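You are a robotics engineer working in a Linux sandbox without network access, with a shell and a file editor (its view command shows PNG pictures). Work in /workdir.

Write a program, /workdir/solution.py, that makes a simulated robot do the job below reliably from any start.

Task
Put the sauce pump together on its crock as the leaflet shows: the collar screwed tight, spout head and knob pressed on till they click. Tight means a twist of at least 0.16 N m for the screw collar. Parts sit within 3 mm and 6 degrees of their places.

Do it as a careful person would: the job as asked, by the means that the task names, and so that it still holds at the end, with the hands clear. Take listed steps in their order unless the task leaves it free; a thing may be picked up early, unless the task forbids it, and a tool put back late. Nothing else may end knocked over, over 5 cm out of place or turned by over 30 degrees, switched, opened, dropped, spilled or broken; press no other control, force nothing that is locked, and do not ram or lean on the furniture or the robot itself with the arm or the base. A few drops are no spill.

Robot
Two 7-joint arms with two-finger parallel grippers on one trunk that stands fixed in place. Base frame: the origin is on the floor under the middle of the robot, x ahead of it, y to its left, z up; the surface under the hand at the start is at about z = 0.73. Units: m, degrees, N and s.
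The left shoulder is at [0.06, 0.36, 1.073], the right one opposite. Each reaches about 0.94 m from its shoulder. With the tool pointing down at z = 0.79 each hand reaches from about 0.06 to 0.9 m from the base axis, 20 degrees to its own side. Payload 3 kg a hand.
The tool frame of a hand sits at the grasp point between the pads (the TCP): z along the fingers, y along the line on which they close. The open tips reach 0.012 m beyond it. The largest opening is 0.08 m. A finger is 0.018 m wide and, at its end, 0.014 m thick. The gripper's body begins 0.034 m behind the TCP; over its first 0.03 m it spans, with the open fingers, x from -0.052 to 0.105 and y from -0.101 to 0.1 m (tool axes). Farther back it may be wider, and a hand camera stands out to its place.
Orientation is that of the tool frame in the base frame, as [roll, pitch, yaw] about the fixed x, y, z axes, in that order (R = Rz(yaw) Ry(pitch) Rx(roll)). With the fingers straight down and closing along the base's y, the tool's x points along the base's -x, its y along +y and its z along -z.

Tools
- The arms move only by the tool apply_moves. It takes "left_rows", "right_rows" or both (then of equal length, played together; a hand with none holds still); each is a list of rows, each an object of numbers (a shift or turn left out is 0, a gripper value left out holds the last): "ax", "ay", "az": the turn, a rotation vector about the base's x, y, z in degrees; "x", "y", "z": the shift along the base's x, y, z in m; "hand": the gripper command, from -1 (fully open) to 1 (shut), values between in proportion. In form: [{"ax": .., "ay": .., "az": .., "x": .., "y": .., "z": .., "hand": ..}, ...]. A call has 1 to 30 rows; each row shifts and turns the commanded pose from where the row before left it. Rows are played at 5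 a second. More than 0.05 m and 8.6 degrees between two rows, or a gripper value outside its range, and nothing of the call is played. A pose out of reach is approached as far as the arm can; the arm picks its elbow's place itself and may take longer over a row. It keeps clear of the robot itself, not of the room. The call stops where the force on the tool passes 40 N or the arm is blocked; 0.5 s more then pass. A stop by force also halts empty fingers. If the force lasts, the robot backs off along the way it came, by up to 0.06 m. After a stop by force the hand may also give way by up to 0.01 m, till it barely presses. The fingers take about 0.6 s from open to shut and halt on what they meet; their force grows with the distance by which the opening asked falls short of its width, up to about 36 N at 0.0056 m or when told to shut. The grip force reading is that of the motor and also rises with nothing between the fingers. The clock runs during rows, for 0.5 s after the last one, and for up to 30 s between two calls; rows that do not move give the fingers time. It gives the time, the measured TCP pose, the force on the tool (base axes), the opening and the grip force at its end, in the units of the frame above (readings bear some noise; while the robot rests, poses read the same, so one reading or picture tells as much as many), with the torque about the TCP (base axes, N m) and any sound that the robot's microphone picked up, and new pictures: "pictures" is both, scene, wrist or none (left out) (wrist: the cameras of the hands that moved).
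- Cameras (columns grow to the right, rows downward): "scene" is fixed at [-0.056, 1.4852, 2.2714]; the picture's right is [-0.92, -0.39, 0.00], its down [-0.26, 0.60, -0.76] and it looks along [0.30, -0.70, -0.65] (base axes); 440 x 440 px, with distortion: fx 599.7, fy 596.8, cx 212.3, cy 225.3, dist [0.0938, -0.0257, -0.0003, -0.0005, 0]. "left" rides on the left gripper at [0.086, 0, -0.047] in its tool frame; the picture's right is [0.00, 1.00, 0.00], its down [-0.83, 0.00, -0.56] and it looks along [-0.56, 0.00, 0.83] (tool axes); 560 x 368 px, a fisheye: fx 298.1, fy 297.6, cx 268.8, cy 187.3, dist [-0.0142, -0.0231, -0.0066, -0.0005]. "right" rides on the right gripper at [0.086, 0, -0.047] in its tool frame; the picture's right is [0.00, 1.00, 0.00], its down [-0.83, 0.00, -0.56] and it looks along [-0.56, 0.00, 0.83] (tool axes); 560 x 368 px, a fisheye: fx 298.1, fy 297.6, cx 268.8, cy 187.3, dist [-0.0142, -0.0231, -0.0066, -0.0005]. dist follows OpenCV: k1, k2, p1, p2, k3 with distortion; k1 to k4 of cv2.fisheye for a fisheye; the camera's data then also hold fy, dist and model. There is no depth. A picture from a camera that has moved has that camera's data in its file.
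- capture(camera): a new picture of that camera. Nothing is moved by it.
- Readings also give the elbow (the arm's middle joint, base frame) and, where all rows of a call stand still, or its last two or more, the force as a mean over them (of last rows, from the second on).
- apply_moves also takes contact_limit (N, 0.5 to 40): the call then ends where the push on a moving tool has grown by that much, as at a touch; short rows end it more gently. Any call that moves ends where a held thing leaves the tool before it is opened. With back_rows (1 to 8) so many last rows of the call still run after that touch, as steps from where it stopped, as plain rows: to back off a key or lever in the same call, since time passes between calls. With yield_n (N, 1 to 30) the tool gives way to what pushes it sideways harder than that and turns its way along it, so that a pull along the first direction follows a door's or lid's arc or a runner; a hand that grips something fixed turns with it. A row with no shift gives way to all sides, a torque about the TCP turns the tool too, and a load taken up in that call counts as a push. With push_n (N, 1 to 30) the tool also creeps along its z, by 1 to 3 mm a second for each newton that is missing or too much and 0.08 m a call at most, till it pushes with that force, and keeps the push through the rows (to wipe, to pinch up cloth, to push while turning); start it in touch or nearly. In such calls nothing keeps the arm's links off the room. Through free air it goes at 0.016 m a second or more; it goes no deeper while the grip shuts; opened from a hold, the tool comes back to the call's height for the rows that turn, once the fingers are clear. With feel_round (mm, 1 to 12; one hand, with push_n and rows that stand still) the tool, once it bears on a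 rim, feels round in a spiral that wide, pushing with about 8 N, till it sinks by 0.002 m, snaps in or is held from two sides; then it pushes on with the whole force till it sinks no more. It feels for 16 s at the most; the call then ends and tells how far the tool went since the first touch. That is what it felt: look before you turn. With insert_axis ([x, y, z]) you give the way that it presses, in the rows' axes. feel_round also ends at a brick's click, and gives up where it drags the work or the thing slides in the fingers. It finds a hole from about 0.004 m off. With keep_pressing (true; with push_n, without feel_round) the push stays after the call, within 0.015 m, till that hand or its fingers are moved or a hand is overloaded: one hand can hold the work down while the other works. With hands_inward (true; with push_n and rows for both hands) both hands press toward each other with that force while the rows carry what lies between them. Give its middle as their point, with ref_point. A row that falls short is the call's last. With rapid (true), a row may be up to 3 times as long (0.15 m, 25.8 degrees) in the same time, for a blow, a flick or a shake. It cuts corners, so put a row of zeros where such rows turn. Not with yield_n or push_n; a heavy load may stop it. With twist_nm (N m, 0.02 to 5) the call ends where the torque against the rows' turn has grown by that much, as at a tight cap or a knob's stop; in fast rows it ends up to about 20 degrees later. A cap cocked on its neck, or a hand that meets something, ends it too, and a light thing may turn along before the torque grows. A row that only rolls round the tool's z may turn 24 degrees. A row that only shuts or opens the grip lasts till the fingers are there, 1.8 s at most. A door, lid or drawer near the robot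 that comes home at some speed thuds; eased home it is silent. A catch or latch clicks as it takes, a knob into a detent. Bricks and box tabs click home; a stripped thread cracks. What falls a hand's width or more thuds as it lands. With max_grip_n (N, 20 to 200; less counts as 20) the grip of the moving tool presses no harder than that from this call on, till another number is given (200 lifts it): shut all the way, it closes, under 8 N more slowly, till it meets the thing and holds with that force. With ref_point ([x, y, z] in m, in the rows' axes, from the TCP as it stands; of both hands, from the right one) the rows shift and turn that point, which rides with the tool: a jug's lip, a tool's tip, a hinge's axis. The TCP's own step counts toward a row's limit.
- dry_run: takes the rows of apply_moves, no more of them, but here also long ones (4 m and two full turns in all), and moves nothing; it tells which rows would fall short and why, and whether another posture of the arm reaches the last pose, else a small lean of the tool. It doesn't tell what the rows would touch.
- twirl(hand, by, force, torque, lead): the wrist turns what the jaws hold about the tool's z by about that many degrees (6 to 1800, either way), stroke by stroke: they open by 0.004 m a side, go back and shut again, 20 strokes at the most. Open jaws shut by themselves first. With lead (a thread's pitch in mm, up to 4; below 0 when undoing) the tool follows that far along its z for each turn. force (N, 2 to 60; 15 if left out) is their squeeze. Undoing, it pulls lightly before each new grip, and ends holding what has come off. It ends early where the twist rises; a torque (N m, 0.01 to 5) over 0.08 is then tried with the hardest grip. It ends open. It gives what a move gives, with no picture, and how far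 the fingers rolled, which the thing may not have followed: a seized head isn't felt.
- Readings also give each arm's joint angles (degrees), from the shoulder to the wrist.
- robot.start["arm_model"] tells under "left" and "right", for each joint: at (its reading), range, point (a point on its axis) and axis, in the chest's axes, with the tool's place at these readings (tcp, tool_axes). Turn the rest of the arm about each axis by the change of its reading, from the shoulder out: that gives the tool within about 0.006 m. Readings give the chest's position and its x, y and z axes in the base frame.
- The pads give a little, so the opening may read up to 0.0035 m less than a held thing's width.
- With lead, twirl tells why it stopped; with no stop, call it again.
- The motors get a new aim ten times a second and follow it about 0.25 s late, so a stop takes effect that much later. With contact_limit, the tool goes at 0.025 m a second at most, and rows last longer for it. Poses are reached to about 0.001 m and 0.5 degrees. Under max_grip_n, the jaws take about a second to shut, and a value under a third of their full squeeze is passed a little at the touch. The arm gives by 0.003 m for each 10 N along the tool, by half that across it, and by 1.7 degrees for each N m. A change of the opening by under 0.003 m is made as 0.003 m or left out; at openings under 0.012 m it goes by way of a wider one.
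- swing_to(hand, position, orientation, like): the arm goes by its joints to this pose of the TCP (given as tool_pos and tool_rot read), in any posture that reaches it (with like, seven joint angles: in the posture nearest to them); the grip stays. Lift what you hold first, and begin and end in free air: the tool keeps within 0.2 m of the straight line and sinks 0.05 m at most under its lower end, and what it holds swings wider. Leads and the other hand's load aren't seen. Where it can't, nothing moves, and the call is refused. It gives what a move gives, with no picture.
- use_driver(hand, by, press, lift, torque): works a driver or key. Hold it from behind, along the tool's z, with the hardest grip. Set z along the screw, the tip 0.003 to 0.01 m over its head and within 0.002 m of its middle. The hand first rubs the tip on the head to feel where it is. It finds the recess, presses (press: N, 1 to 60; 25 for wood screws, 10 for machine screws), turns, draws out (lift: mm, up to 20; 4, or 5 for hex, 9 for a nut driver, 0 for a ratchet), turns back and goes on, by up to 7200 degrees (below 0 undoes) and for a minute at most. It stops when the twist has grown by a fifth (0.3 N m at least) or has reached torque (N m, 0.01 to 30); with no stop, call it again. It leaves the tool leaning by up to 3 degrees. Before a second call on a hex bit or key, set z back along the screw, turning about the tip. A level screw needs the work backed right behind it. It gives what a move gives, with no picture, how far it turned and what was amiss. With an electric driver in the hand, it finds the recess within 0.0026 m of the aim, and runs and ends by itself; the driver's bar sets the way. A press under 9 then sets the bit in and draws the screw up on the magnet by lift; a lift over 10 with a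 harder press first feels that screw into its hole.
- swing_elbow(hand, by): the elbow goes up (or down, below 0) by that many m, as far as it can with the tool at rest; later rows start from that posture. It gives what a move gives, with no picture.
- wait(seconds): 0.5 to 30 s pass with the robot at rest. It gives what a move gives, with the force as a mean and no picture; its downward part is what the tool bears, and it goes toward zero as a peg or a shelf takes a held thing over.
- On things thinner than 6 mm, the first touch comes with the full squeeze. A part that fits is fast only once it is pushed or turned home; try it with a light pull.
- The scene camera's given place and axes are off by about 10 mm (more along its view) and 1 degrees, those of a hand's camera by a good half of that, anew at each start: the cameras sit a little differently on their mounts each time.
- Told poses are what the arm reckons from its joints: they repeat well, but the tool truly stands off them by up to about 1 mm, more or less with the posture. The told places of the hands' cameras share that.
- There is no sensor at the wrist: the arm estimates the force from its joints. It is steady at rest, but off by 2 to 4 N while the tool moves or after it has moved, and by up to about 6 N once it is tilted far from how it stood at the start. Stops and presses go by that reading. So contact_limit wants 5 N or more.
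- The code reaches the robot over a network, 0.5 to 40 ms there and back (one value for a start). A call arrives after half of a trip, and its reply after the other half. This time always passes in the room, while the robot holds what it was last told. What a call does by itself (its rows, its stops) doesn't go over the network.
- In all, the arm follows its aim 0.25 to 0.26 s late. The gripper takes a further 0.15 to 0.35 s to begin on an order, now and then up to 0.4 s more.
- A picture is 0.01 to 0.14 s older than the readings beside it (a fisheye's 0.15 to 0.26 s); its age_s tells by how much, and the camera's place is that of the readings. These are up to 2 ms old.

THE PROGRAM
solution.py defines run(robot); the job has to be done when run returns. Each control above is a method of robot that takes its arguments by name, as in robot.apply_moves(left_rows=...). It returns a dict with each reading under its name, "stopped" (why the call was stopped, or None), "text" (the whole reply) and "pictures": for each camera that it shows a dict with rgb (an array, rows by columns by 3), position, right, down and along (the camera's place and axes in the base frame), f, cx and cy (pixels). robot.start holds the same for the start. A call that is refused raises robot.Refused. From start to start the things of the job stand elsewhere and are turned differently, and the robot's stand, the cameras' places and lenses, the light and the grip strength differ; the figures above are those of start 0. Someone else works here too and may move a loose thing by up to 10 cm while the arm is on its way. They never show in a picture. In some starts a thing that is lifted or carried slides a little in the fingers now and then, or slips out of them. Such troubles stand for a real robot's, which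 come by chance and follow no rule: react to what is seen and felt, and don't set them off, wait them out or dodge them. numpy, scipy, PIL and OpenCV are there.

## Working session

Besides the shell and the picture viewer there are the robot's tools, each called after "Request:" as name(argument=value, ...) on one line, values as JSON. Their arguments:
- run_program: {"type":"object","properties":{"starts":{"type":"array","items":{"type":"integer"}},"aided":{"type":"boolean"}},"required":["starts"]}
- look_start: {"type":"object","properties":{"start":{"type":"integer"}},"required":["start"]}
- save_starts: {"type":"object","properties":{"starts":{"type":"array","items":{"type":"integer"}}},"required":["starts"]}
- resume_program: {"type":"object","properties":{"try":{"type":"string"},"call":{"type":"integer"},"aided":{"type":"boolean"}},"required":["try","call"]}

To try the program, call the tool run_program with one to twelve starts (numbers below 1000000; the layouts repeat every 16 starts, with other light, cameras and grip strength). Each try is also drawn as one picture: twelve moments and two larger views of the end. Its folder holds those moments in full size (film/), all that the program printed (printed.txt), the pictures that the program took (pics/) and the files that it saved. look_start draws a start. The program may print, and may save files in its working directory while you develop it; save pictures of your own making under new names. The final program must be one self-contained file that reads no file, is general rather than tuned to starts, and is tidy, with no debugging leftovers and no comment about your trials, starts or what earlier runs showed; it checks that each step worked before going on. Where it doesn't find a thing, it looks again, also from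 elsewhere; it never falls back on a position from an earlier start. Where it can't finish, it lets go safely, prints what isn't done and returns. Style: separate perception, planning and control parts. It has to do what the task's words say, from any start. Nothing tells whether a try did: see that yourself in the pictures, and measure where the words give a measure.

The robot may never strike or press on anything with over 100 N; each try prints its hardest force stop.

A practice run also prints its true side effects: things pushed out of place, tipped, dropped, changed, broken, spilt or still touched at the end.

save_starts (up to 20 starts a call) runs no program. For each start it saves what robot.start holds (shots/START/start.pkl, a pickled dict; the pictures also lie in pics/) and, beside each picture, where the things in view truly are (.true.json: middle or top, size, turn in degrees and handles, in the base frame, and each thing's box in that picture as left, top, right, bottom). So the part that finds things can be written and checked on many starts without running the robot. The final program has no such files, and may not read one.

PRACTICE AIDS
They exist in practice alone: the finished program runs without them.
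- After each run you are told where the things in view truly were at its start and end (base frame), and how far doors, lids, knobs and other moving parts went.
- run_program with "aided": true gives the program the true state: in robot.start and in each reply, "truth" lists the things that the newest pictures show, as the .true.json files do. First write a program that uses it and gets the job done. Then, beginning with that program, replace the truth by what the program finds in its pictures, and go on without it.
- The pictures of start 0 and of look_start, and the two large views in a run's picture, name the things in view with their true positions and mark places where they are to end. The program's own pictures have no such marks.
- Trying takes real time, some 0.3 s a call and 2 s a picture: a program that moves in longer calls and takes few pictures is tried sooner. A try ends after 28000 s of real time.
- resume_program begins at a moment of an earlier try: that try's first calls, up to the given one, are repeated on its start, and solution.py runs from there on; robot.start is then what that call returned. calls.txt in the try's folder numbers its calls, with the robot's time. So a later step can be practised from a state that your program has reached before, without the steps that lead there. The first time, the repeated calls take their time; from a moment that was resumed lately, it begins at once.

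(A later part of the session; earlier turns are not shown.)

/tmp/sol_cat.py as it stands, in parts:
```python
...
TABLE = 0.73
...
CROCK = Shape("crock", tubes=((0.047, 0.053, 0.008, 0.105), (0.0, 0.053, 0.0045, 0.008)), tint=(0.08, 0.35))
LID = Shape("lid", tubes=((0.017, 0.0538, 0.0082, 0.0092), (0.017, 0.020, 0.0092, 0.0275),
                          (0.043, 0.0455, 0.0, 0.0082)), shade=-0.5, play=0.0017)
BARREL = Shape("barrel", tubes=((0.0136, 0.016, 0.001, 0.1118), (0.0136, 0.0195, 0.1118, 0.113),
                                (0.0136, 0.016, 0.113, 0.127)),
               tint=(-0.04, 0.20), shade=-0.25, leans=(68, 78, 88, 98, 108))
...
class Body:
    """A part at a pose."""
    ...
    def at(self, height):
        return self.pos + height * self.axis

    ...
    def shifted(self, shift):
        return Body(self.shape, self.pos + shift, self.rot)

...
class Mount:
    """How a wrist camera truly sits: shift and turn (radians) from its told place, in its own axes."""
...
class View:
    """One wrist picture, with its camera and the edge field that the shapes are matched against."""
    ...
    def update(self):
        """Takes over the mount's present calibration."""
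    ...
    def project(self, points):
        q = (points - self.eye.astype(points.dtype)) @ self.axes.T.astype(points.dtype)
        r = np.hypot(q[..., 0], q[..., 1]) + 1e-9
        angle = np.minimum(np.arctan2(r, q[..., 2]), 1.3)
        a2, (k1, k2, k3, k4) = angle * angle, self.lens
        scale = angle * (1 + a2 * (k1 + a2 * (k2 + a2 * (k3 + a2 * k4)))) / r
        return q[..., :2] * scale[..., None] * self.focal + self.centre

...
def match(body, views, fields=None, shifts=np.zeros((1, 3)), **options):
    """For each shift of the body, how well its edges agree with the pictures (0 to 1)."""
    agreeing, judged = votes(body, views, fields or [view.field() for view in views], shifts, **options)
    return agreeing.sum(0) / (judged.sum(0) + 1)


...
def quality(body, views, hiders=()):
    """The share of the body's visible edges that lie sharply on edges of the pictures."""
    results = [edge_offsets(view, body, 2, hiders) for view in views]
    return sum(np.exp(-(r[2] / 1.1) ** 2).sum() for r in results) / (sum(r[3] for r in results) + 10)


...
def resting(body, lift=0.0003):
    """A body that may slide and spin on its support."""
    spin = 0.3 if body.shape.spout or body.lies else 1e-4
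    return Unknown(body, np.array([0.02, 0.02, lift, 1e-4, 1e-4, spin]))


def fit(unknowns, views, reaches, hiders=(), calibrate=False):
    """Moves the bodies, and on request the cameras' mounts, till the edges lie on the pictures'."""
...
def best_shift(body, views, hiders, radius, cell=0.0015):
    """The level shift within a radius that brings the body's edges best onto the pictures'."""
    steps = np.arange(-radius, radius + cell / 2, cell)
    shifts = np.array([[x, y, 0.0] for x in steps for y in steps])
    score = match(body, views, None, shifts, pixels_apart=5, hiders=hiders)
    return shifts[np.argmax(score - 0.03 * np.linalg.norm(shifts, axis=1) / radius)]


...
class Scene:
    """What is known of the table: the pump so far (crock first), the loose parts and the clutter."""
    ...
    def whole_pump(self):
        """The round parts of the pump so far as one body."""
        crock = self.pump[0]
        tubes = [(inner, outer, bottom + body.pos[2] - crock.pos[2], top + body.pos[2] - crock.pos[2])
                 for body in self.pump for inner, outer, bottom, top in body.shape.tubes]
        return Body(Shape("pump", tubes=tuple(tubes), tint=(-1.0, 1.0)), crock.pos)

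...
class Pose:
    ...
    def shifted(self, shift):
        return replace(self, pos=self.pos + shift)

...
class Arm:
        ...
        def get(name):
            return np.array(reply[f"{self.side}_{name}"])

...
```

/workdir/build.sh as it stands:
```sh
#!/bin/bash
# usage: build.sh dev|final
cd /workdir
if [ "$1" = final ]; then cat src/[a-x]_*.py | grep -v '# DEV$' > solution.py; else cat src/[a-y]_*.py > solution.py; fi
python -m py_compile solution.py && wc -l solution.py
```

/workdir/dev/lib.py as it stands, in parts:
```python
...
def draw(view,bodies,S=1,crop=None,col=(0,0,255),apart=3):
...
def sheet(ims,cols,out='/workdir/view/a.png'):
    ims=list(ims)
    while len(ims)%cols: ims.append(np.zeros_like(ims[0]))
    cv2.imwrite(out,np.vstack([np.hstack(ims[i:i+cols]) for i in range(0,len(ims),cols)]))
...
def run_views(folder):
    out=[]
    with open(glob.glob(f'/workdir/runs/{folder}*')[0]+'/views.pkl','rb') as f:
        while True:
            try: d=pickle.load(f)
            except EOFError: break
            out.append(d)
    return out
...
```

Request:
run_program(starts=[1000,1001,1002,1003,1004,1005,1006,1007,1008,1009,1010,1011])

```text
start 1000: the program ran to its end; ended at 804 s after 439 calls; force stops 0; side effects: none; picture: runs/040_start1000/film.png
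truly, at the start (base frame, m): sauce crock middle [0.656, -0.032, 0.782], turned -140.0 degrees; crock lid middle [0.728, 0.134, 0.744], turned 148.0 degrees; pump barrel middle [0.79, -0.136, 0.794], turned 163.0 degrees; valve ball middle [0.532, -0.081, 0.739], turned 30.0 degrees; pump spring middle [0.605, 0.169, 0.76], turned 44.0 degrees; pump plunger middle [0.512, -0.005, 0.774], turned 42.0 degrees; screw collar middle [0.579, 0.094, 0.747], turned -85.0 degrees; spout head middle [0.684, -0.222, 0.747], turned 143.0 degrees; push knob middle [0.494, 0.183, 0.74], turned -172.0 degrees; crank grip middle [0.6, 0.325, 0.752], turned -90.0 degrees; crank nut middle [0.67, 0.325, 0.741], turned -90.0 degrees; small parts board middle [0.55, -0.187, 0.742], turned -90.0 degrees; churn crank middle [0.55, 0.435, 0.753], turned -90.0 degrees; can lid middle [0.65, 0.43, 0.743], turned -90.0 degrees; large tier middle [0.56, -0.397, 0.743], turned -90.0 degrees; fountain basin middle [0.73, -0.382, 0.745], turned -90.0 degrees
truly, at the end (base frame, m): sauce crock middle [0.656, -0.032, 0.782], turned -141.0 degrees; crock lid middle [0.656, -0.031, 0.842], turned 127.0 degrees; pump plunger middle [0.656, -0.031, 0.874], turned -14.0 degrees; screw collar middle [0.656, -0.031, 0.86], turned -90.0 degrees; spout head middle [0.635, -0.006, 0.924], turned -142.0 degrees; push knob middle [0.656, -0.031, 0.942], turned 71.0 degrees; tier spacer middle [0.54, -0.527, 0.738], turned -90.0 degrees; churn crank middle [0.55, 0.435, 0.753], turned -90.0 degrees; large tier middle [0.56, -0.397, 0.743], turned -90.0 degrees; tier spacer middle [0.54, -0.607, 0.738], turned -90.0 degrees; crank grip middle [0.6, 0.325, 0.752], turned -90.0 degrees; can lid middle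 [0.65, 0.43, 0.743], turned -90.0 degrees; churn bridge middle [0.65, 0.54, 0.737], turned 0.0 degrees
Setback: the crock isn't where it was
Setback: the crock isn't where it was
The pump is put together.

start 1001: the program ran to its end; ended at 646 s after 382 calls; force stops 0; side effects: none; picture: runs/040_start1001/film.png
truly, at the start (base frame, m): sauce crock middle [0.596, -0.046, 0.782], turned 99.0 degrees; crock lid middle [0.641, 0.145, 0.744], turned -7.0 degrees; pump barrel middle [0.664, -0.256, 0.794], turned -133.0 degrees; valve ball middle [0.573, -0.297, 0.739], turned 53.0 degrees; pump spring middle [0.697, -0.196, 0.76], turned -57.0 degrees; pump plunger middle [0.77, -0.2, 0.774], turned -57.0 degrees; screw collar middle [0.708, 0.002, 0.747], turned 175.0 degrees; spout head middle [0.775, -0.107, 0.747], turned 82.0 degrees; push knob middle [0.528, 0.164, 0.74], turned -75.0 degrees; crank grip middle [0.6, 0.325, 0.752], turned -90.0 degrees; large tier middle [0.56, -0.397, 0.743], turned -90.0 degrees; crank nut middle [0.67, 0.325, 0.741], turned -90.0 degrees; small parts board middle [0.55, -0.187, 0.742], turned -90.0 degrees; fountain basin middle [0.73, -0.382, 0.745], turned -90.0 degrees; tier spacer middle [0.54, -0.527, 0.738], turned -90.0 degrees; churn crank middle [0.55, 0.435, 0.753], turned -90.0 degrees
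truly, at the end (base frame, m): sauce crock middle [0.596, -0.046, 0.782], turned 97.0 degrees; crock lid middle [0.596, -0.045, 0.842], turned -19.0 degrees; pump plunger middle [0.596, -0.044, 0.874], turned -83.0 degrees; screw collar middle [0.596, -0.045, 0.86], turned 178.0 degrees; spout head middle [0.628, -0.041, 0.923], turned 96.0 degrees; push knob middle [0.596, -0.044, 0.942], turned -122.0 degrees; tier spacer middle [0.54, -0.527, 0.738], turned -90.0 degrees; churn crank middle [0.55, 0.435, 0.753], turned -90.0 degrees; large tier middle [0.56, -0.397, 0.743], turned -90.0 degrees; tier spacer middle [0.54, -0.607, 0.738], turned -90.0 degrees; crank grip middle [0.6, 0.325, 0.752], turned -90.0 degrees; can lid middle [0.65, 0.43, 0.743], turned -90.0 degrees; churn bridge middle [0.65, 0.54, 0.737], turned 0.0 degrees
The pump is put together.

start 1002: the program ran to its end; ended at 676 s after 394 calls; force stops 0; side effects: none; picture: runs/040_start1002/film.png
truly, at the start (base frame, m): sauce crock middle [0.552, -0.03, 0.782], turned -97.0 degrees; crock lid middle [0.662, 0.128, 0.744], turned 80.0 degrees; pump barrel middle [0.696, -0.212, 0.794], turned 116.0 degrees; valve ball middle [0.673, -0.053, 0.739], turned -161.0 degrees; pump spring middle [0.755, -0.108, 0.76], turned 95.0 degrees; pump plunger middle [0.754, -0.19, 0.774], turned -170.0 degrees; screw collar middle [0.536, 0.15, 0.747], turned 61.0 degrees; spout head middle [0.763, 0.008, 0.747], turned 175.0 degrees; push knob middle [0.521, 0.081, 0.74], turned -180.0 degrees; crank grip middle [0.6, 0.325, 0.752], turned -90.0 degrees; small parts board middle [0.55, -0.187, 0.742], turned -90.0 degrees; crank nut middle [0.67, 0.325, 0.741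], turned -90.0 degrees; large tier middle [0.56, -0.397, 0.743], turned -90.0 degrees; fountain basin middle [0.73, -0.382, 0.745], turned -90.0 degrees; can lid middle [0.65, 0.43, 0.743], turned -90.0 degrees; churn crank middle [0.55, 0.435, 0.753], turned -90.0 degrees
truly, at the end (base frame, m): sauce crock middle [0.551, -0.029, 0.782], turned -101.0 degrees; crock lid middle [0.552, -0.028, 0.842], turned 35.0 degrees; pump plunger middle [0.552, -0.028, 0.874], turned 91.0 degrees; screw collar middle [0.552, -0.028, 0.859], turned 9.0 degrees; spout head middle [0.52, -0.023, 0.924], turned -99.0 degrees; push knob middle [0.552, -0.028, 0.942], turned -148.0 degrees; tier spacer middle [0.54, -0.527, 0.738], turned -90.0 degrees; churn crank middle [0.55, 0.435, 0.753], turned -90.0 degrees; large tier middle [0.56, -0.397, 0.743], turned -90.0 degrees; tier spacer middle [0.54, -0.607, 0.738], turned -90.0 degrees; crank grip middle [0.6, 0.325, 0.752], turned -90.0 degrees; can lid middle [0.65, 0.43, 0.743], turned -90.0 degrees; churn bridge middle [0.65, 0.54, 0.737], turned 0.0 degrees
The pump is put together.

start 1003: the program ran to its end; ended at 652 s after 376 calls; force stops 0; side effects: none; picture: runs/040_start1003/film.png
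truly, at the start (base frame, m): sauce crock middle [0.534, 0.07, 0.782], turned 82.0 degrees; crock lid middle [0.754, 0.132, 0.744], turned 101.0 degrees; pump barrel middle [0.774, -0.108, 0.794], turned 67.0 degrees; valve ball middle [0.715, -0.003, 0.739], turned -176.0 degrees; pump spring middle [0.612, -0.053, 0.76], turned 31.0 degrees; pump plunger middle [0.589, -0.307, 0.774], turned -49.0 degrees; screw collar middle [0.633, -0.149, 0.747], turned -6.0 degrees; spout head middle [0.507, -0.064, 0.747], turned -168.0 degrees; push knob middle [0.629, 0.19, 0.74], turned -43.0 degrees; small parts board middle [0.55, -0.187, 0.742], turned -90.0 degrees; crank grip middle [0.6, 0.325, 0.752], turned -90.0 degrees; crank nut middle [0.67, 0.325, 0.741], turned -90.0 degrees; can lid middle [0.65, 0.43, 0.743], turned -90.0 degrees; large tier middle [0.56, -0.397, 0.743], turned -90.0 degrees; churn crank middle [0.55, 0.435, 0.753], turned -90.0 degrees; fountain basin middle [0.73, -0.382, 0.745], turned -90.0 degrees
truly, at the end (base frame, m): sauce crock middle [0.534, 0.073, 0.782], turned 79.0 degrees; crock lid middle [0.533, 0.073, 0.842], turned 67.0 degrees; pump plunger middle [0.534, 0.073, 0.874], turned -55.0 degrees; screw collar middle [0.533, 0.073, 0.86], turned 26.0 degrees; spout head middle [0.565, 0.066, 0.923], turned 78.0 degrees; push knob middle [0.534, 0.073, 0.942], turned -176.0 degrees; tier spacer middle [0.54, -0.527, 0.738], turned -90.0 degrees; churn crank middle [0.55, 0.435, 0.753], turned -90.0 degrees; large tier middle [0.56, -0.397, 0.743], turned -90.0 degrees; tier spacer middle [0.54, -0.607, 0.738], turned -90.0 degrees; crank grip middle [0.6, 0.325, 0.752], turned -90.0 degrees; can lid middle [0.65, 0.43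, 0.743], turned -90.0 degrees; churn bridge middle [0.65, 0.54, 0.737], turned 0.0 degrees
The pump is put together.

start 1004: the program ran to its end; ended at 707 s after 414 calls; force stops 0; side effects: none; picture: runs/040_start1004/film.png
truly, at the start (base frame, m): sauce crock middle [0.662, 0.138, 0.782], turned -27.0 degrees; crock lid middle [0.655, 0.295, 0.744], turned 105.0 degrees; pump barrel middle [0.767, 0.016, 0.794], turned -104.0 degrees; valve ball middle [0.51, 0.055, 0.739], turned -91.0 degrees; pump spring middle [0.743, -0.051, 0.76], turned -133.0 degrees; pump plunger middle [0.627, -0.085, 0.774], turned -87.0 degrees; screw collar middle [0.659, -0.011, 0.747], turned -36.0 degrees; spout head middle [0.51, 0.131, 0.747], turned -59.0 degrees; push knob middle [0.491, 0.266, 0.74], turned -36.0 degrees; fountain basin middle [0.73, -0.232, 0.745], turned -90.0 degrees; large tier middle [0.56, -0.247, 0.743], turned -90.0 degrees; small parts board middle [0.55, -0.037, 0.742], turned -90.0 degrees; crank grip middle [0.6, 0.475, 0.752], turned -90.0 degrees; fountain base middle [0.69, -0.417, 0.772], turned -90.0 degrees; tier spacer middle [0.54, -0.377, 0.738], turned -90.0 degrees; crank nut middle [0.67, 0.475, 0.741], turned -90.0 degrees
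truly, at the end (base frame, m): sauce crock middle [0.661, 0.134, 0.782], turned -31.0 degrees; crock lid middle [0.66, 0.133, 0.842], turned 81.0 degrees; pump plunger middle [0.66, 0.133, 0.874], turned -95.0 degrees; screw collar middle [0.66, 0.133, 0.859], turned -42.0 degrees; spout head middle [0.644, 0.105, 0.923], turned -30.0 degrees; push knob middle [0.66, 0.133, 0.942], turned -180.0 degrees; tier spacer middle [0.54, -0.457, 0.738], turned -90.0 degrees; tier spacer middle [0.54, -0.377, 0.738], turned -90.0 degrees; crank grip middle [0.6, 0.475, 0.752], turned -90.0 degrees; crank nut middle [0.67, 0.475, 0.741], turned -90.0 degrees; can lid middle [0.65, 0.58, 0.743], turned -90.0 degrees; large tier middle [0.56, -0.247, 0.743], turned -90.0 degrees
Setback: the knob isn't where it was
The pump is put together.

start 1005: the program ran to its end; ended at 652 s after 386 calls; force stops 0; side effects: none; picture: runs/040_start1005/film.png
truly, at the start (base frame, m): sauce crock middle [0.598, 0.127, 0.782], turned 6.0 degrees; crock lid middle [0.686, 0.276, 0.744], turned 46.0 degrees; pump barrel middle [0.698, 0.106, 0.794], turned 103.0 degrees; valve ball middle [0.61, -0.099, 0.739], turned 149.0 degrees; pump spring middle [0.613, 0.011, 0.76], turned 21.0 degrees; pump plunger middle [0.754, -0.076, 0.774], turned -152.0 degrees; screw collar middle [0.541, 0.319, 0.747], turned -1.0 degrees; spout head middle [0.73, -0.017, 0.747], turned 85.0 degrees; push knob middle [0.538, 0.238, 0.74], turned 116.0 degrees; small parts board middle [0.55, -0.038, 0.742], turned -90.0 degrees; large tier middle [0.56, -0.247, 0.743], turned -90.0 degrees; crank grip middle [0.6, 0.475, 0.752], turned -90.0 degrees; fountain basin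 middle [0.73, -0.233, 0.745], turned -90.0 degrees; tier spacer middle [0.54, -0.378, 0.738], turned -90.0 degrees; crank nut middle [0.67, 0.475, 0.741], turned -90.0 degrees
truly, at the end (base frame, m): sauce crock middle [0.598, 0.124, 0.782], turned 5.0 degrees; crock lid middle [0.598, 0.123, 0.842], turned 26.0 degrees; pump plunger middle [0.599, 0.122, 0.874], turned -154.0 degrees; screw collar middle [0.598, 0.123, 0.859], turned -23.0 degrees; spout head middle [0.601, 0.09, 0.924], turned 4.0 degrees; push knob middle [0.599, 0.122, 0.942], turned 106.0 degrees; tier spacer middle [0.54, -0.458, 0.738], turned -90.0 degrees; tier spacer middle [0.54, -0.378, 0.738], turned -90.0 degrees; crank grip middle [0.6, 0.475, 0.752], turned -90.0 degrees; churn crank middle [0.55, 0.585, 0.753], turned -90.0 degrees; can lid middle [0.65, 0.58, 0.743], turned -90.0 degrees; crank nut middle [0.67, 0.475, 0.741], turned -90.0 degrees; large tier middle [0.56, -0.247, 0.743], turned -90.0 degrees
The pump is put together.

start 1006: the program ran to its end; ended at 763 s after 444 calls; force stops 0; side effects: none; picture: runs/040_start1006/film.png
truly, at the start (base frame, m): sauce crock middle [0.702, 0.101, 0.782], turned -93.0 degrees; crock lid middle [0.784, 0.265, 0.744], turned -49.0 degrees; pump barrel middle [0.537, -0.106, 0.794], turned -67.0 degrees; valve ball middle [0.553, 0.267, 0.739], turned 91.0 degrees; pump spring middle [0.763, -0.002, 0.76], turned -119.0 degrees; pump plunger middle [0.727, -0.087, 0.774], turned -138.0 degrees; screw collar middle [0.634, 0.211, 0.747], turned -22.0 degrees; spout head middle [0.809, 0.119, 0.747], turned -171.0 degrees; push knob middle [0.61, 0.292, 0.74], turned -21.0 degrees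; large tier middle [0.61, -0.247, 0.743], turned -90.0 degrees; crank grip middle [0.65, 0.475, 0.752], turned -90.0 degrees; small parts board middle [0.6, -0.037, 0.742], turned -90.0 degrees; crank nut middle [0.72, 0.475, 0.741], turned -90.0 degrees; churn crank middle [0.6, 0.585, 0.753], turned -90.0 degrees; tier spacer middle [0.59, -0.377, 0.738], turned -90.0 degrees; fountain basin middle [0.78, -0.232, 0.745], turned -90.0 degrees
truly, at the end (base frame, m): sauce crock middle [0.686, 0.133, 0.782], turned -97.0 degrees; crock lid middle [0.687, 0.134, 0.842], turned -97.0 degrees; pump plunger middle [0.688, 0.134, 0.874], turned -53.0 degrees; screw collar middle [0.687, 0.134, 0.86], turned -171.0 degrees; spout head middle [0.656, 0.138, 0.923], turned -97.0 degrees; push knob middle [0.688, 0.134, 0.942], turned -25.0 degrees; tier spacer middle [0.59, -0.457, 0.738], turned -90.0 degrees; tier spacer middle [0.59, -0.377, 0.738], turned -90.0 degrees; churn crank middle [0.6, 0.585, 0.753], turned -90.0 degrees; crank grip middle [0.65, 0.475, 0.752], turned -90.0 degrees
Setback: the barrel slipped out of the fingers
The pump is put together.

start 1007: the program ran to its end; ended at 650 s after 402 calls; force stops 0; side effects: none; picture: runs/040_start1007/film.png
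truly, at the start (base frame, m): sauce crock middle [0.721, -0.011, 0.782], turned -62.0 degrees; crock lid middle [0.727, 0.157, 0.744], turned -103.0 degrees; pump barrel middle [0.735, -0.213, 0.794], turned -124.0 degrees; valve ball middle [0.643, -0.127, 0.739], turned -86.0 degrees; pump spring middle [0.6, 0.07, 0.76], turned -64.0 degrees; pump plunger middle [0.838, -0.267, 0.774], turned 19.0 degrees; screw collar middle [0.501, -0.037, 0.747], turned 77.0 degrees; spout head middle [0.739, -0.142, 0.747], turned -77.0 degrees; push knob middle [0.613, 0.132, 0.74], turned -43.0 degrees; crank grip middle [0.6, 0.325, 0.752], turned -90.0 degrees; small parts board middle [0.55, -0.187, 0.742], turned -90.0 degrees; large tier middle [0.56, -0.397, 0.743], turned -90.0 degrees; churn crank middle [0.55, 0.435, 0.753], turned -90.0 degrees; crank nut middle [0.67, 0.325, 0.741], turned -90.0 degrees; fountain basin middle [0.73, -0.382, 0.745], turned -90.0 degrees; can lid middle [0.65, 0.43, 0.743], turned -90.0 degrees
truly, at the end (base frame, m): sauce crock middle [0.722, -0.01, 0.782], turned -64.0 degrees; crock lid middle [0.723, -0.01, 0.842], turned -121.0 degrees; pump plunger middle [0.723, -0.009, 0.874], turned -111.0 degrees; screw collar middle [0.723, -0.01, 0.859], turned 65.0 degrees; spout head middle [0.694, -0.024, 0.924], turned -64.0 degrees; push knob middle [0.723, -0.009, 0.942], turned -71.0 degrees; tier spacer middle [0.54, -0.527, 0.738], turned -90.0 degrees; churn crank middle [0.55, 0.435, 0.753], turned -90.0 degrees; large tier middle [0.56, -0.397, 0.743], turned -90.0 degrees; tier spacer middle [0.54, -0.607, 0.738], turned -90.0 degrees; crank grip middle [0.6, 0.325, 0.752], turned -90.0 degrees; can lid middle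 [0.65, 0.43, 0.743], turned -90.0 degrees; churn bridge middle [0.65, 0.54, 0.737], turned 0.0 degrees
The pump is put together.

start 1008: the program ran to its end; ended at 619 s after 375 calls; force stops 0; side effects: none; picture: runs/040_start1008/film.png
truly, at the start (base frame, m): sauce crock middle [0.723, -0.07, 0.782], turned -4.0 degrees; crock lid middle [0.763, 0.221, 0.744], turned 38.0 degrees; pump barrel middle [0.66, 0.057, 0.794], turned -87.0 degrees; valve ball middle [0.863, -0.16, 0.739], turned 121.0 degrees; pump spring middle [0.53, -0.123, 0.76], turned 54.0 degrees; pump plunger middle [0.582, -0.048, 0.774], turned 165.0 degrees; screw collar middle [0.625, 0.194, 0.747], turned -126.0 degrees; spout head middle [0.555, 0.079, 0.747], turned -118.0 degrees; push knob middle [0.764, 0.104, 0.74], turned -103.0 degrees; crank grip middle [0.65, 0.375, 0.752], turned -90.0 degrees; small parts board middle [0.6, -0.138, 0.742], turned -90.0 degrees; crank nut middle [0.72, 0.375, 0.741], turned -90.0 degrees; large tier middle [0.61, -0.347, 0.743], turned -90.0 degrees; can lid middle [0.7, 0.48, 0.743], turned -90.0 degrees; churn crank middle [0.6, 0.485, 0.753], turned -90.0 degrees; tier spacer middle [0.59, -0.478, 0.738], turned -90.0 degrees
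truly, at the end (base frame, m): sauce crock middle [0.725, -0.068, 0.782], turned -7.0 degrees; crock lid middle [0.725, -0.068, 0.842], turned -70.0 degrees; pump plunger middle [0.725, -0.068, 0.874], turned 149.0 degrees; screw collar middle [0.725, -0.068, 0.859], turned -134.0 degrees; spout head middle [0.721, -0.1, 0.923], turned -7.0 degrees; push knob middle [0.725, -0.068, 0.942], turned -119.0 degrees; tier spacer middle [0.59, -0.478, 0.738], turned -90.0 degrees; churn crank middle [0.6, 0.485, 0.753], turned -90.0 degrees; tier spacer middle [0.59, -0.558, 0.738], turned -90.0 degrees; large tier middle [0.61, -0.347, 0.743], turned -90.0 degrees; crank grip middle [0.65, 0.375, 0.752], turned -90.0 degrees
The pump is put together.

start 1009: the program ran to its end; ended at 802 s after 447 calls; force stops 0; side effects: none; picture: runs/040_start1009/film.png
truly, at the start (base frame, m): sauce crock middle [0.696, 0.151, 0.782], turned 68.0 degrees; crock lid middle [0.557, 0.255, 0.744], turned 0.0 degrees; pump barrel middle [0.713, 0.034, 0.794], turned 87.0 degrees; valve ball middle [0.666, -0.113, 0.739], turned 160.0 degrees; pump spring middle [0.577, -0.2, 0.76], turned 42.0 degrees; pump plunger middle [0.566, 0.077, 0.774], turned -84.0 degrees; screw collar middle [0.537, 0.142, 0.747], turned 12.0 degrees; spout head middle [0.811, 0.023, 0.747], turned -123.0 degrees; push knob middle [0.827, 0.216, 0.74], turned -122.0 degrees; small parts board middle [0.6, -0.088, 0.742], turned -90.0 degrees; fountain basin middle [0.78, -0.283, 0.745], turned -90.0 degrees; large tier middle [0.61, -0.297, 0.743], turned -90.0 degrees; crank grip middle [0.65, 0.425, 0.752], turned -90.0 degrees; leaflet middle [0.987, 0.044, 0.863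], turned -91.0 degrees
truly, at the end (base frame, m): sauce crock middle [0.694, 0.15, 0.782], turned 66.0 degrees; crock lid middle [0.693, 0.15, 0.842], turned -18.0 degrees; pump plunger middle [0.693, 0.15, 0.874], turned -151.0 degrees; screw collar middle [0.693, 0.15, 0.859], turned 3.0 degrees; spout head middle [0.722, 0.137, 0.923], turned 65.0 degrees; push knob middle [0.693, 0.15, 0.942], turned -8.0 degrees; tier spacer middle [0.59, -0.508, 0.738], turned -90.0 degrees; tier spacer middle [0.59, -0.428, 0.738], turned -90.0 degrees; churn crank middle [0.6, 0.535, 0.753], turned -90.0 degrees; crank grip middle [0.65, 0.425, 0.752], turned -90.0 degrees; large tier middle [0.61, -0.297, 0.743], turned -90.0 degrees
Setback: the spout head isn't where it was
The pump is put together.

start 1010: the program ran to its end; ended at 792 s after 442 calls; force stops 0; side effects: none; picture: runs/040_start1010/film.png
truly, at the start (base frame, m): sauce crock middle [0.761, 0.058, 0.782], turned 141.0 degrees; crock lid middle [0.77, 0.22, 0.744], turned -114.0 degrees; pump barrel middle [0.845, -0.075, 0.794], turned 61.0 degrees; valve ball middle [0.56, 0.072, 0.739], turned -13.0 degrees; pump spring middle [0.67, -0.105, 0.76], turned 134.0 degrees; pump plunger middle [0.786, -0.19, 0.774], turned 71.0 degrees; screw collar middle [0.582, 0.177, 0.747], turned -108.0 degrees; spout head middle [0.729, -0.149, 0.747], turned 172.0 degrees; push knob middle [0.559, -0.015, 0.74], turned 25.0 degrees; crank grip middle [0.65, 0.375, 0.752], turned -90.0 degrees; crank nut middle [0.72, 0.375, 0.741], turned -90.0 degrees; churn crank middle [0.6, 0.485, 0.753], turned -90.0 degrees; can lid middle [0.7, 0.48, 0.743], turned -90.0 degrees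; large tier middle [0.61, -0.347, 0.743], turned -90.0 degrees; small parts board middle [0.6, -0.137, 0.742], turned -90.0 degrees; tier spacer middle [0.59, -0.477, 0.738], turned -90.0 degrees
truly, at the end (base frame, m): sauce crock middle [0.761, 0.057, 0.782], turned 140.0 degrees; crock lid middle [0.76, 0.058, 0.842], turned -129.0 degrees; pump plunger middle [0.76, 0.058, 0.874], turned 36.0 degrees; screw collar middle [0.76, 0.058, 0.86], turned -111.0 degrees; spout head middle [0.781, 0.082, 0.924], turned 139.0 degrees; push knob middle [0.76, 0.057, 0.942], turned -8.0 degrees; tier spacer middle [0.59, -0.477, 0.738], turned -90.0 degrees; churn crank middle [0.6, 0.485, 0.753], turned -90.0 degrees; tier spacer middle [0.59, -0.557, 0.738], turned -90.0 degrees; large tier middle [0.61, -0.347, 0.743], turned -90.0 degrees; crank grip middle [0.65, 0.375, 0.752], turned -90.0 degrees
Setback: the lid isn't where it was
The pump is put together.

start 1011: the program ran to its end; ended at 673 s after 379 calls; force stops 0; side effects: none; picture: runs/040_start1011/film.png
truly, at the start (base frame, m): sauce crock middle [0.742, 0.069, 0.782], turned 72.0 degrees; crock lid middle [0.703, 0.211, 0.744], turned 90.0 degrees; pump barrel middle [0.494, -0.055, 0.794], turned -47.0 degrees; valve ball middle [0.722, -0.182, 0.739], turned -113.0 degrees; pump spring middle [0.561, -0.071, 0.76], turned -33.0 degrees; pump plunger middle [0.615, -0.049, 0.774], turned -135.0 degrees; screw collar middle [0.53, 0.107, 0.747], turned -96.0 degrees; spout head middle [0.736, -0.075, 0.747], turned 156.0 degrees; push knob middle [0.513, 0.014, 0.74], turned -74.0 degrees; crank grip middle [0.6, 0.325, 0.752], turned -90.0 degrees;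 small parts board middle [0.55, -0.187, 0.742], turned -90.0 degrees; large tier middle [0.56, -0.397, 0.743], turned -90.0 degrees; crank nut middle [0.67, 0.325, 0.741], turned -90.0 degrees; fountain basin middle [0.73, -0.382, 0.745], turned -90.0 degrees; churn crank middle [0.55, 0.435, 0.753], turned -90.0 degrees; can lid middle [0.65, 0.43, 0.743], turned -90.0 degrees
truly, at the end (base frame, m): sauce crock middle [0.748, 0.068, 0.782], turned 66.0 degrees; crock lid middle [0.748, 0.067, 0.842], turned -27.0 degrees; pump plunger middle [0.748, 0.067, 0.874], turned -171.0 degrees; screw collar middle [0.748, 0.067, 0.86], turned -108.0 degrees; spout head middle [0.777, 0.053, 0.923], turned 65.0 degrees; push knob middle [0.748, 0.067, 0.942], turned -69.0 degrees; tier spacer middle [0.54, -0.527, 0.738], turned -90.0 degrees; churn crank middle [0.55, 0.435, 0.753], turned -90.0 degrees; large tier middle [0.56, -0.397, 0.743], turned -90.0 degrees; tier spacer middle [0.54, -0.607, 0.738], turned -90.0 degrees; crank grip middle [0.6, 0.325, 0.752], turned -90.0 degrees; can lid middle [0.65, 0.43, 0.743], turned -90.0 degrees; churn bridge middle [0.65, 0.54, 0.737], turned 0.0 degrees
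The pump is put together.
```

View /workdir/runs/040_start1000/film.png

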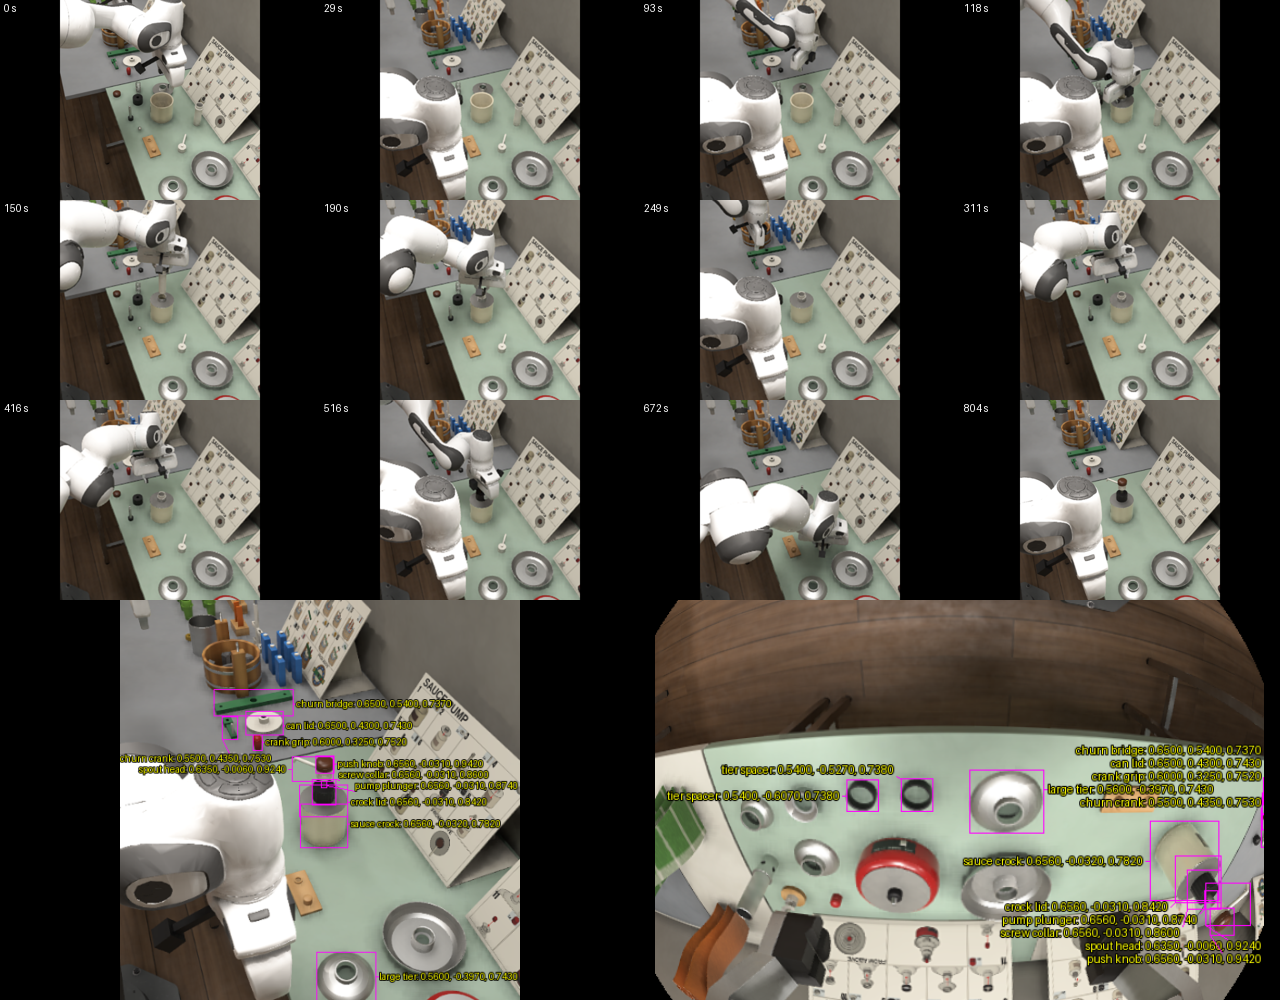

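```bash
cd /workdir; ./build.sh dev; ls runs/040_start1000 runs/040_start1000/pics | head -20 | tr '\n' ' '
```

```text
2136 solution.py
runs/040_start1000: calls.txt film film.png pics printed.txt solution.py  runs/040_start1000/pics: 000_left.json 000_left.png 000_right.json 000_right.png 000_scene.json 000_scene.png 005_left.json 005_left.png 007_left.json 007_left.png 010_left.json 
```

Request:
run_program(starts=[1000], aided=true)

```text
start 1000: the program ran to its end; ended at 830 s after 445 calls; force stops 0; side effects: none; picture: runs/041_start1000/film.png
truly, at the start (base frame, m): sauce crock middle [0.656, -0.032, 0.782], turned -140.0 degrees; crock lid middle [0.728, 0.134, 0.744], turned 148.0 degrees; pump barrel middle [0.79, -0.136, 0.794], turned 163.0 degrees; valve ball middle [0.532, -0.081, 0.739], turned 30.0 degrees; pump spring middle [0.605, 0.169, 0.76], turned 44.0 degrees; pump plunger middle [0.512, -0.005, 0.774], turned 42.0 degrees; screw collar middle [0.579, 0.094, 0.747], turned -85.0 degrees; spout head middle [0.684, -0.222, 0.747], turned 143.0 degrees; push knob middle [0.494, 0.183, 0.74], turned -172.0 degrees; crank grip middle [0.6, 0.325, 0.752], turned -90.0 degrees; crank nut middle [0.67, 0.325, 0.741], turned -90.0 degrees; small parts board middle [0.55, -0.187, 0.742], turned -90.0 degrees; churn crank middle [0.55, 0.435, 0.753], turned -90.0 degrees; can lid middle [0.65, 0.43, 0.743], turned -90.0 degrees; large tier middle [0.56, -0.397, 0.743], turned -90.0 degrees; fountain basin middle [0.73, -0.382, 0.745], turned -90.0 degrees
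truly, at the end (base frame, m): sauce crock middle [0.657, -0.032, 0.782], turned -143.0 degrees; crock lid middle [0.656, -0.03, 0.842], turned 127.0 degrees; pump plunger middle [0.656, -0.03, 0.874], turned 19.0 degrees; screw collar middle [0.656, -0.03, 0.86], turned -89.0 degrees; spout head middle [0.636, -0.005, 0.924], turned -143.0 degrees; push knob middle [0.656, -0.03, 0.942], turned 70.0 degrees; tier spacer middle [0.54, -0.527, 0.738], turned -90.0 degrees; churn crank middle [0.55, 0.435, 0.753], turned -90.0 degrees; large tier middle [0.56, -0.397, 0.743], turned -90.0 degrees; tier spacer middle [0.54, -0.607, 0.738], turned -90.0 degrees; crank grip middle [0.6, 0.325, 0.752], turned -90.0 degrees; can lid middle [0.65, 0.43, 0.743], turned -90.0 degrees; churn bridge middle [0.65, 0.54, 0.737], turned 0.0 degrees
Setback: the crock isn't where it was
Setback: the crock isn't where it was
The pump is put together.
```

```bash
cd /workdir; grep -h "pump 0\.\|SETB\|bore\|TAKE" runs/041_start1000/trace.txt | head -34 | cut -c1-90; echo; for d in runs/038_* runs/039_*; do grep -h "   pump 0\." $d/trace.txt | awk '{print $2,$3}' | sort -n | head -2 | tr '\n' ' '; echo -n "| "; done; echo; for d in runs/038_* runs/039_* runs/041*; do grep -h "   rest 0\." $d/trace.txt | awk '{print $2,$3}' | sort -n | head -2 | tr '\n' ' '; echo -n "| "; done;  echo; for d in runs/038_* runs/039_* runs/041*; do grep -h "seated 0\." $d/trace.txt | awk '{print $2,$5}' | sort -n | head -1 | tr '\n' ' '; echo -n "| "; done
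```

```text
TAKE lid left -50 0 4 None
   pump 0.68 crock err [-0.2  0.6 -0.4]  #44
   pump 0.68 crock err [ 0.1  0.5 -0.4]  #46
TAKE barrel right 48 0 5 None
   pump 0.78 lid err [-0.3 -0.9  0. ]  #73
   pump 0.78 lid err [-0.7 -0.5  0. ]  #75
   pump 0.31 barrel err [-0.3 -0.4  0. ]  #86
SETBACK the crock isn't where it was 
   pump 0.51 barrel err [ 0.8 -0.4  0. ]  #119
  bore ball -0.085
TAKE ball right 62 0 0 None
   pump 0.66 barrel err [-0.7 -1.1  0. ]  #133
   pump 0.68 barrel err [-0.1  0.5  0. ]  #135
   pump 0.47 barrel err [-0.3 -0.7  0. ]  #143
  bore ball 0.258
   pump 0.52 barrel err [-0.3 -0.6  0. ]  #145
  bore spring -0.124
TAKE spring right 75 0 0 None
   pump 0.77 barrel err [-0.4 -0.7  0. ]  #161
   pump 0.74 barrel err [-0.1 -0.6  0. ]  #163
   pump 0.30 barrel err [-0.1 -0.6  0. ]  #172
SETBACK the crock isn't where it was 
   pump 0.55 barrel err [-0.5 -0.6  0. ]  #205
  bore spring 0.353
TAKE plunger right 39 0 1 None
   pump 0.73 barrel err [-0.2 -0.5  0. ]  #221
   pump 0.71 barrel err [-0.3 -0.7  0. ]  #223
TAKE collar right 72 0 0 None
   pump 0.69 plunge err [-0.4  0.6  0. ]  #248
   pump 0.68 plunge err [-0.5  0.2  0. ]  #250
   pump 0.73 collar err [0.1 0.2 0. ]  #264
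   pump 0.75 collar err [0.6 0.6 0. ]  #280
   pump 0.76 collar err [ 0.2 -0.2  0. ]  #295
   pump 0.77 collar err [0.4 0.6 0. ]  #310

0.64 barrel 0.64 spout | 0.69 barrel 0.70 spout | 0.61 crock 0.63 crock | 0.63 crock 0.64 collar | 0.68 barrel 0.68 collar | 0.58 crock 0.63 crock | 0.63 crock 0.66 crock | 0.66 barrel 0.68 barrel | 0.62 spout 0.63 crock | 0.60 barrel 0.61 barrel | 0.66 barrel 0.66 spout | 0.65 crock 0.67 spout | 0.65 plunge 0.65 plunge | 0.64 barrel 0.65 barrel | 0.65 barrel 0.66 barrel | 
0.08 lid 0.62 spring | 0.51 ball 0.61 spring | 0.43 ball 0.49 spring | 0.59 barrel 0.59 plunge | 0.64 spring 0.67 plunge | 0.53 spring 0.61 ball | 0.46 plunge 0.56 spout | 0.57 ball 0.59 spout | 0.60 spring 0.61 ball | 0.52 ball 0.63 spout | 0.55 ball 0.60 spring | 0.63 spring 0.69 collar | 0.62 spout 0.63 spout | 0.59 ball 0.62 spring | 0.52 ball 0.64 spout | 0.62 ball 0.62 barrel | 
0.58 lid | 0.62 lid | 0.50 plunge | 0.60 plunge | 0.61 plunge | 0.54 plunge | 0.60 plunge | 0.57 plunge | 0.58 plunge | 0.56 plunge | 0.59 lid | 0.59 plunge | 0.60 spout | 0.61 lid | 0.57 plunge | 0.55 plunge | 
```

```bash
cd /workdir/dev; grep -n "def run_views\|def truths\|def mkview" -A6 lib.py | head -30; cat > t66.py <<'EOF'
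from lib import *
A=run_views('041_start1000'); ims=[]
for d in A:
    if d['call'] in (86,119,172,205):
        M=Mount(); M.__dict__.update(d['mount']); v=View(d['pic'],M,d['pos'],d['rot'],d['width'])
        S=Scene(); S.pump=[Body(s,np.array([.656,-.0315,TABLE+z])) for s,z in ((CROCK,0),(LID,.098),(BARREL,.016))]
        w=S.whole_pump(); s0=best_shift(w,[v],[],.009); w=w.shifted(s0); fit([resting(w,.0005)],[v],(4,3),[])
        print(d['call'],d['arm'],s0,w.pos.round(4),match(w,[v]).round(2),round(quality(w,[v]),2),d['pic'].get('age_s'),(v.eye-w.pos).round(3))
        u=v.project(w.at(.1)).astype(int); ims.append(draw(v,[w],2,(u[0]-130,u[1]-130,u[0]+130,u[1]+130)))
sheet(ims,2)
EOF
rm -f ../view/a.png; python t66.py
```

```text
47:def run_views(folder):
48-    out=[]
49-    with open(glob.glob(f'/workdir/runs/{folder}*')[0]+'/views.pkl','rb') as f:
50-        while True:
51-            try: d=pickle.load(f)
52-            except EOFError: break
53-            out.append(d)
--
55:def mkview(d,load=True):
56-    m=Mount(); m.__dict__.update(d['mount']); h=d["held"]; return View(d["pic"],m,d["pos"],d["rot"],d["width"],Body(BYNAME[h[0]],d["pos"]+d["rot"]@h[1],d["rot"]@h[2]) if h and load else None)
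57:def truths(d): return {NAMES[t['name']]:t for t in d['truth'] or [] if t['name'] in NAMES}
86 right [-1.50000000e-03 -1.73472348e-18  0.00000000e+00] [ 0.654  -0.0324  0.7313] [0.42] 0.23 0.241 [0.001 0.003 0.247]
119 right [-0.0015 -0.0015  0.    ] [ 0.6543 -0.0333  0.7323] [0.61] 0.41 0.212 [0.003 0.002 0.246]
172 right [-1.50000000e-03 -1.73472348e-18  0.00000000e+00] [ 0.6542 -0.0323  0.7314] [0.38] 0.23 0.219 [0.002 0.002 0.247]
205 right [-0.0015 -0.0015  0.    ] [ 0.6545 -0.0329  0.7318] [0.62] 0.49 0.242 [0.002 0.003 0.246]
```

View /workdir/view/a.png

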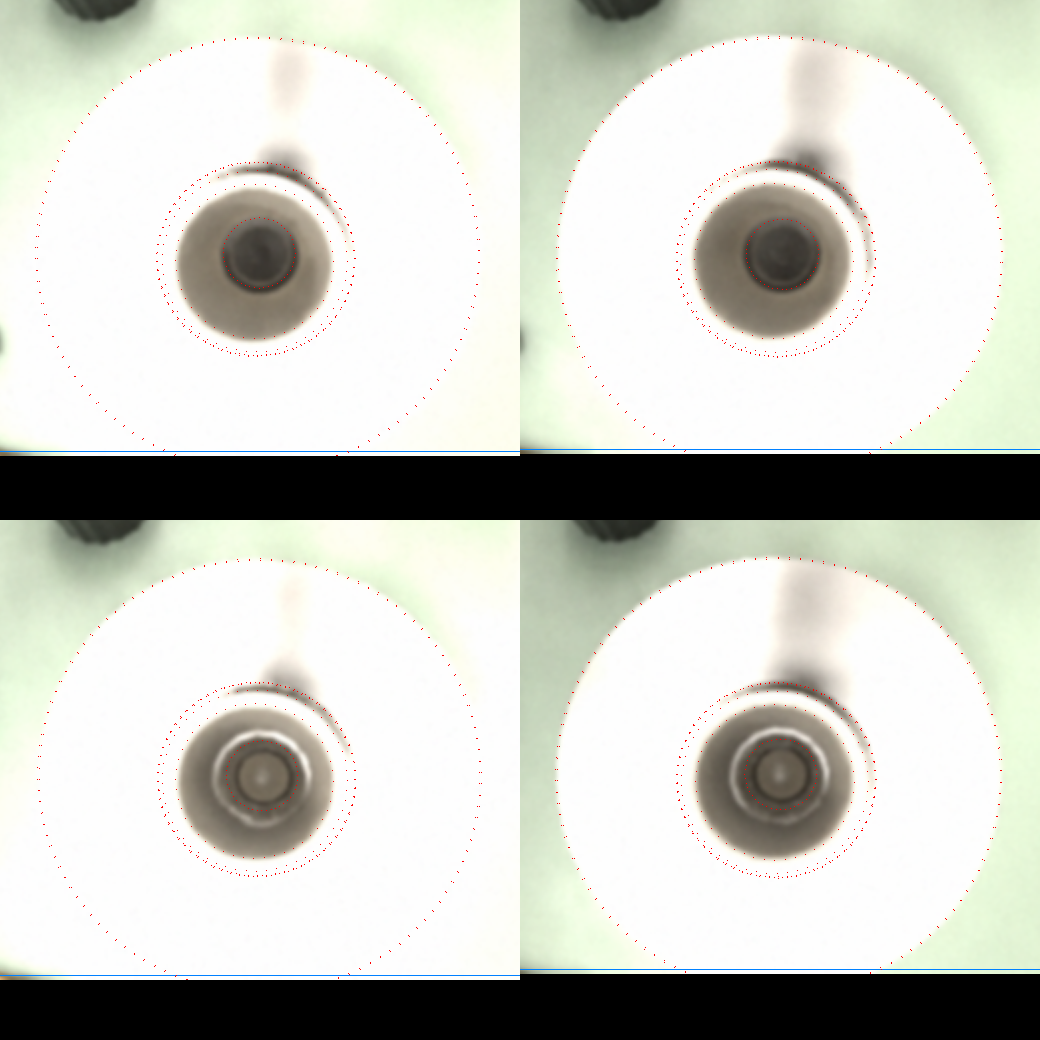

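```bash
cd /workdir/dev; cat > t67.py <<'EOF'
from lib import *
A=run_views('041_start1000')
print([(d['call'],d['arm'][0],int(np.median(d['pic']['rgb'])),int(100*(d['pic']['rgb'].min(2)>243).mean())) for d in A if 60<d['call']<210])
for r in sorted(glob.glob('/workdir/runs/03[058]_*')+glob.glob('/workdir/runs/041*')):
    try: A=run_views(r.split('/')[-1])
    except Exception: continue
    s=np.array([100*(d['pic']['rgb'].min(2)>243).mean() for d in A]); print(r.split('_start')[1],'%.0f/%.0f'%(np.percentile(s,90),s.max()),end=' | ')
EOF
python t67.py
```

```text
[(61, 'r', 190, 4), (64, 'r', 207, 12), (69, 'r', 186, 7), (73, 'r', 196, 16), (75, 'r', 202, 17), (84, 'r', 199, 11), (86, 'r', 228, 33), (94, 'l', 172, 0), (96, 'l', 167, 1), (98, 'l', 174, 0), (100, 'l', 166, 0), (102, 'l', 173, 0), (104, 'l', 153, 3), (107, 'r', 178, 2), (109, 'r', 225, 22), (111, 'r', 192, 10), (113, 'r', 204, 11), (115, 'r', 182, 3), (117, 'r', 201, 12), (119, 'r', 203, 23), (124, 'r', 147, 1), (129, 'r', 116, 0), (133, 'r', 197, 13), (135, 'r', 197, 13), (143, 'r', 216, 26), (145, 'r', 205, 24), (149, 'r', 196, 5), (152, 'r', 187, 0), (157, 'r', 181, 1), (161, 'r', 202, 16), (163, 'r', 192, 13), (172, 'r', 235, 37), (180, 'l', 168, 0), (182, 'l', 179, 2), (184, 'l', 173, 0), (186, 'l', 178, 1), (188, 'l', 151, 0), (190, 'l', 175, 5), (193, 'r', 195, 7), (195, 'r', 210, 16), (197, 'r', 191, 10), (199, 'r', 176, 3), (201, 'r', 196, 7), (203, 'r', 210, 20), (205, 'r', 200, 22), (209, 'r', 155, 0)]
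113 0/2 | 114 3/8 | 115 10/24 | 117 5/12 | 118 2/5 | 119 5/8 | 121 7/14 | 122 3/11 | 123 2/4 | 126 2/7 | 127 1/8 | 128 2/13 | 200 1/9 | 201 6/14 | 202 3/10 | 203 2/6 | 204 3/6 | 205 2/6 | 206 2/7 | 207 0/8 | 300 2/7 | 301 3/9 | 302 2/6 | 303 1/6 | 304 5/12 | 305 1/4 | 306 2/8 | 307 2/3 | 308 4/17 | 309 10/17 | 310 1/3 | 311 3/5 | 1000 22/38 | 
```

Request:
save_starts(starts=[2000,2001,2002,2003,2004,2005,2006,2007,2008,2009,2010,2011,2012,2013,2014,2015,2016,2017,2018,1000])

```text
shots/2000: start.pkl, pics/000_scene.true.json, pics/000_right.true.json, pics/000_left.true.json
shots/2001: start.pkl, pics/000_scene.true.json, pics/000_right.true.json, pics/000_left.true.json
shots/2002: start.pkl, pics/000_scene.true.json, pics/000_right.true.json, pics/000_left.true.json
shots/2003: start.pkl, pics/000_scene.true.json, pics/000_right.true.json, pics/000_left.true.json
shots/2004: start.pkl, pics/000_scene.true.json, pics/000_right.true.json, pics/000_left.true.json
shots/2005: start.pkl, pics/000_scene.true.json, pics/000_right.true.json, pics/000_left.true.json
shots/2006: start.pkl, pics/000_scene.true.json, pics/000_right.true.json, pics/000_left.true.json
shots/2007: start.pkl, pics/000_scene.true.json, pics/000_right.true.json, pics/000_left.true.json
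shots/2008: start.pkl, pics/000_scene.true.json, pics/000_right.true.json, pics/000_left.true.json
shots/2009: start.pkl, pics/000_scene.true.json, pics/000_right.true.json, pics/000_left.true.json
shots/2010: start.pkl, pics/000_scene.true.json, pics/000_right.true.json, pics/000_left.true.json
shots/2011: start.pkl, pics/000_scene.true.json, pics/000_right.true.json, pics/000_left.true.json
shots/2012: start.pkl, pics/000_scene.true.json, pics/000_right.true.json, pics/000_left.true.json
shots/2013: start.pkl, pics/000_scene.true.json, pics/000_right.true.json, pics/000_left.true.json
shots/2014: start.pkl, pics/000_scene.true.json, pics/000_right.true.json, pics/000_left.true.json
shots/2015: start.pkl, pics/000_scene.true.json, pics/000_right.true.json, pics/000_left.true.json
shots/2016: start.pkl, pics/000_scene.true.json, pics/000_right.true.json, pics/000_left.true.json
shots/2017: start.pkl, pics/000_scene.true.json, pics/000_right.true.json, pics/000_left.true.json
shots/2018: start.pkl, pics/000_scene.true.json, pics/000_right.true.json, pics/000_left.true.json
shots/1000: start.pkl, pics/000_scene.true.json, pics/000_right.true.json, pics/000_left.true.json
```

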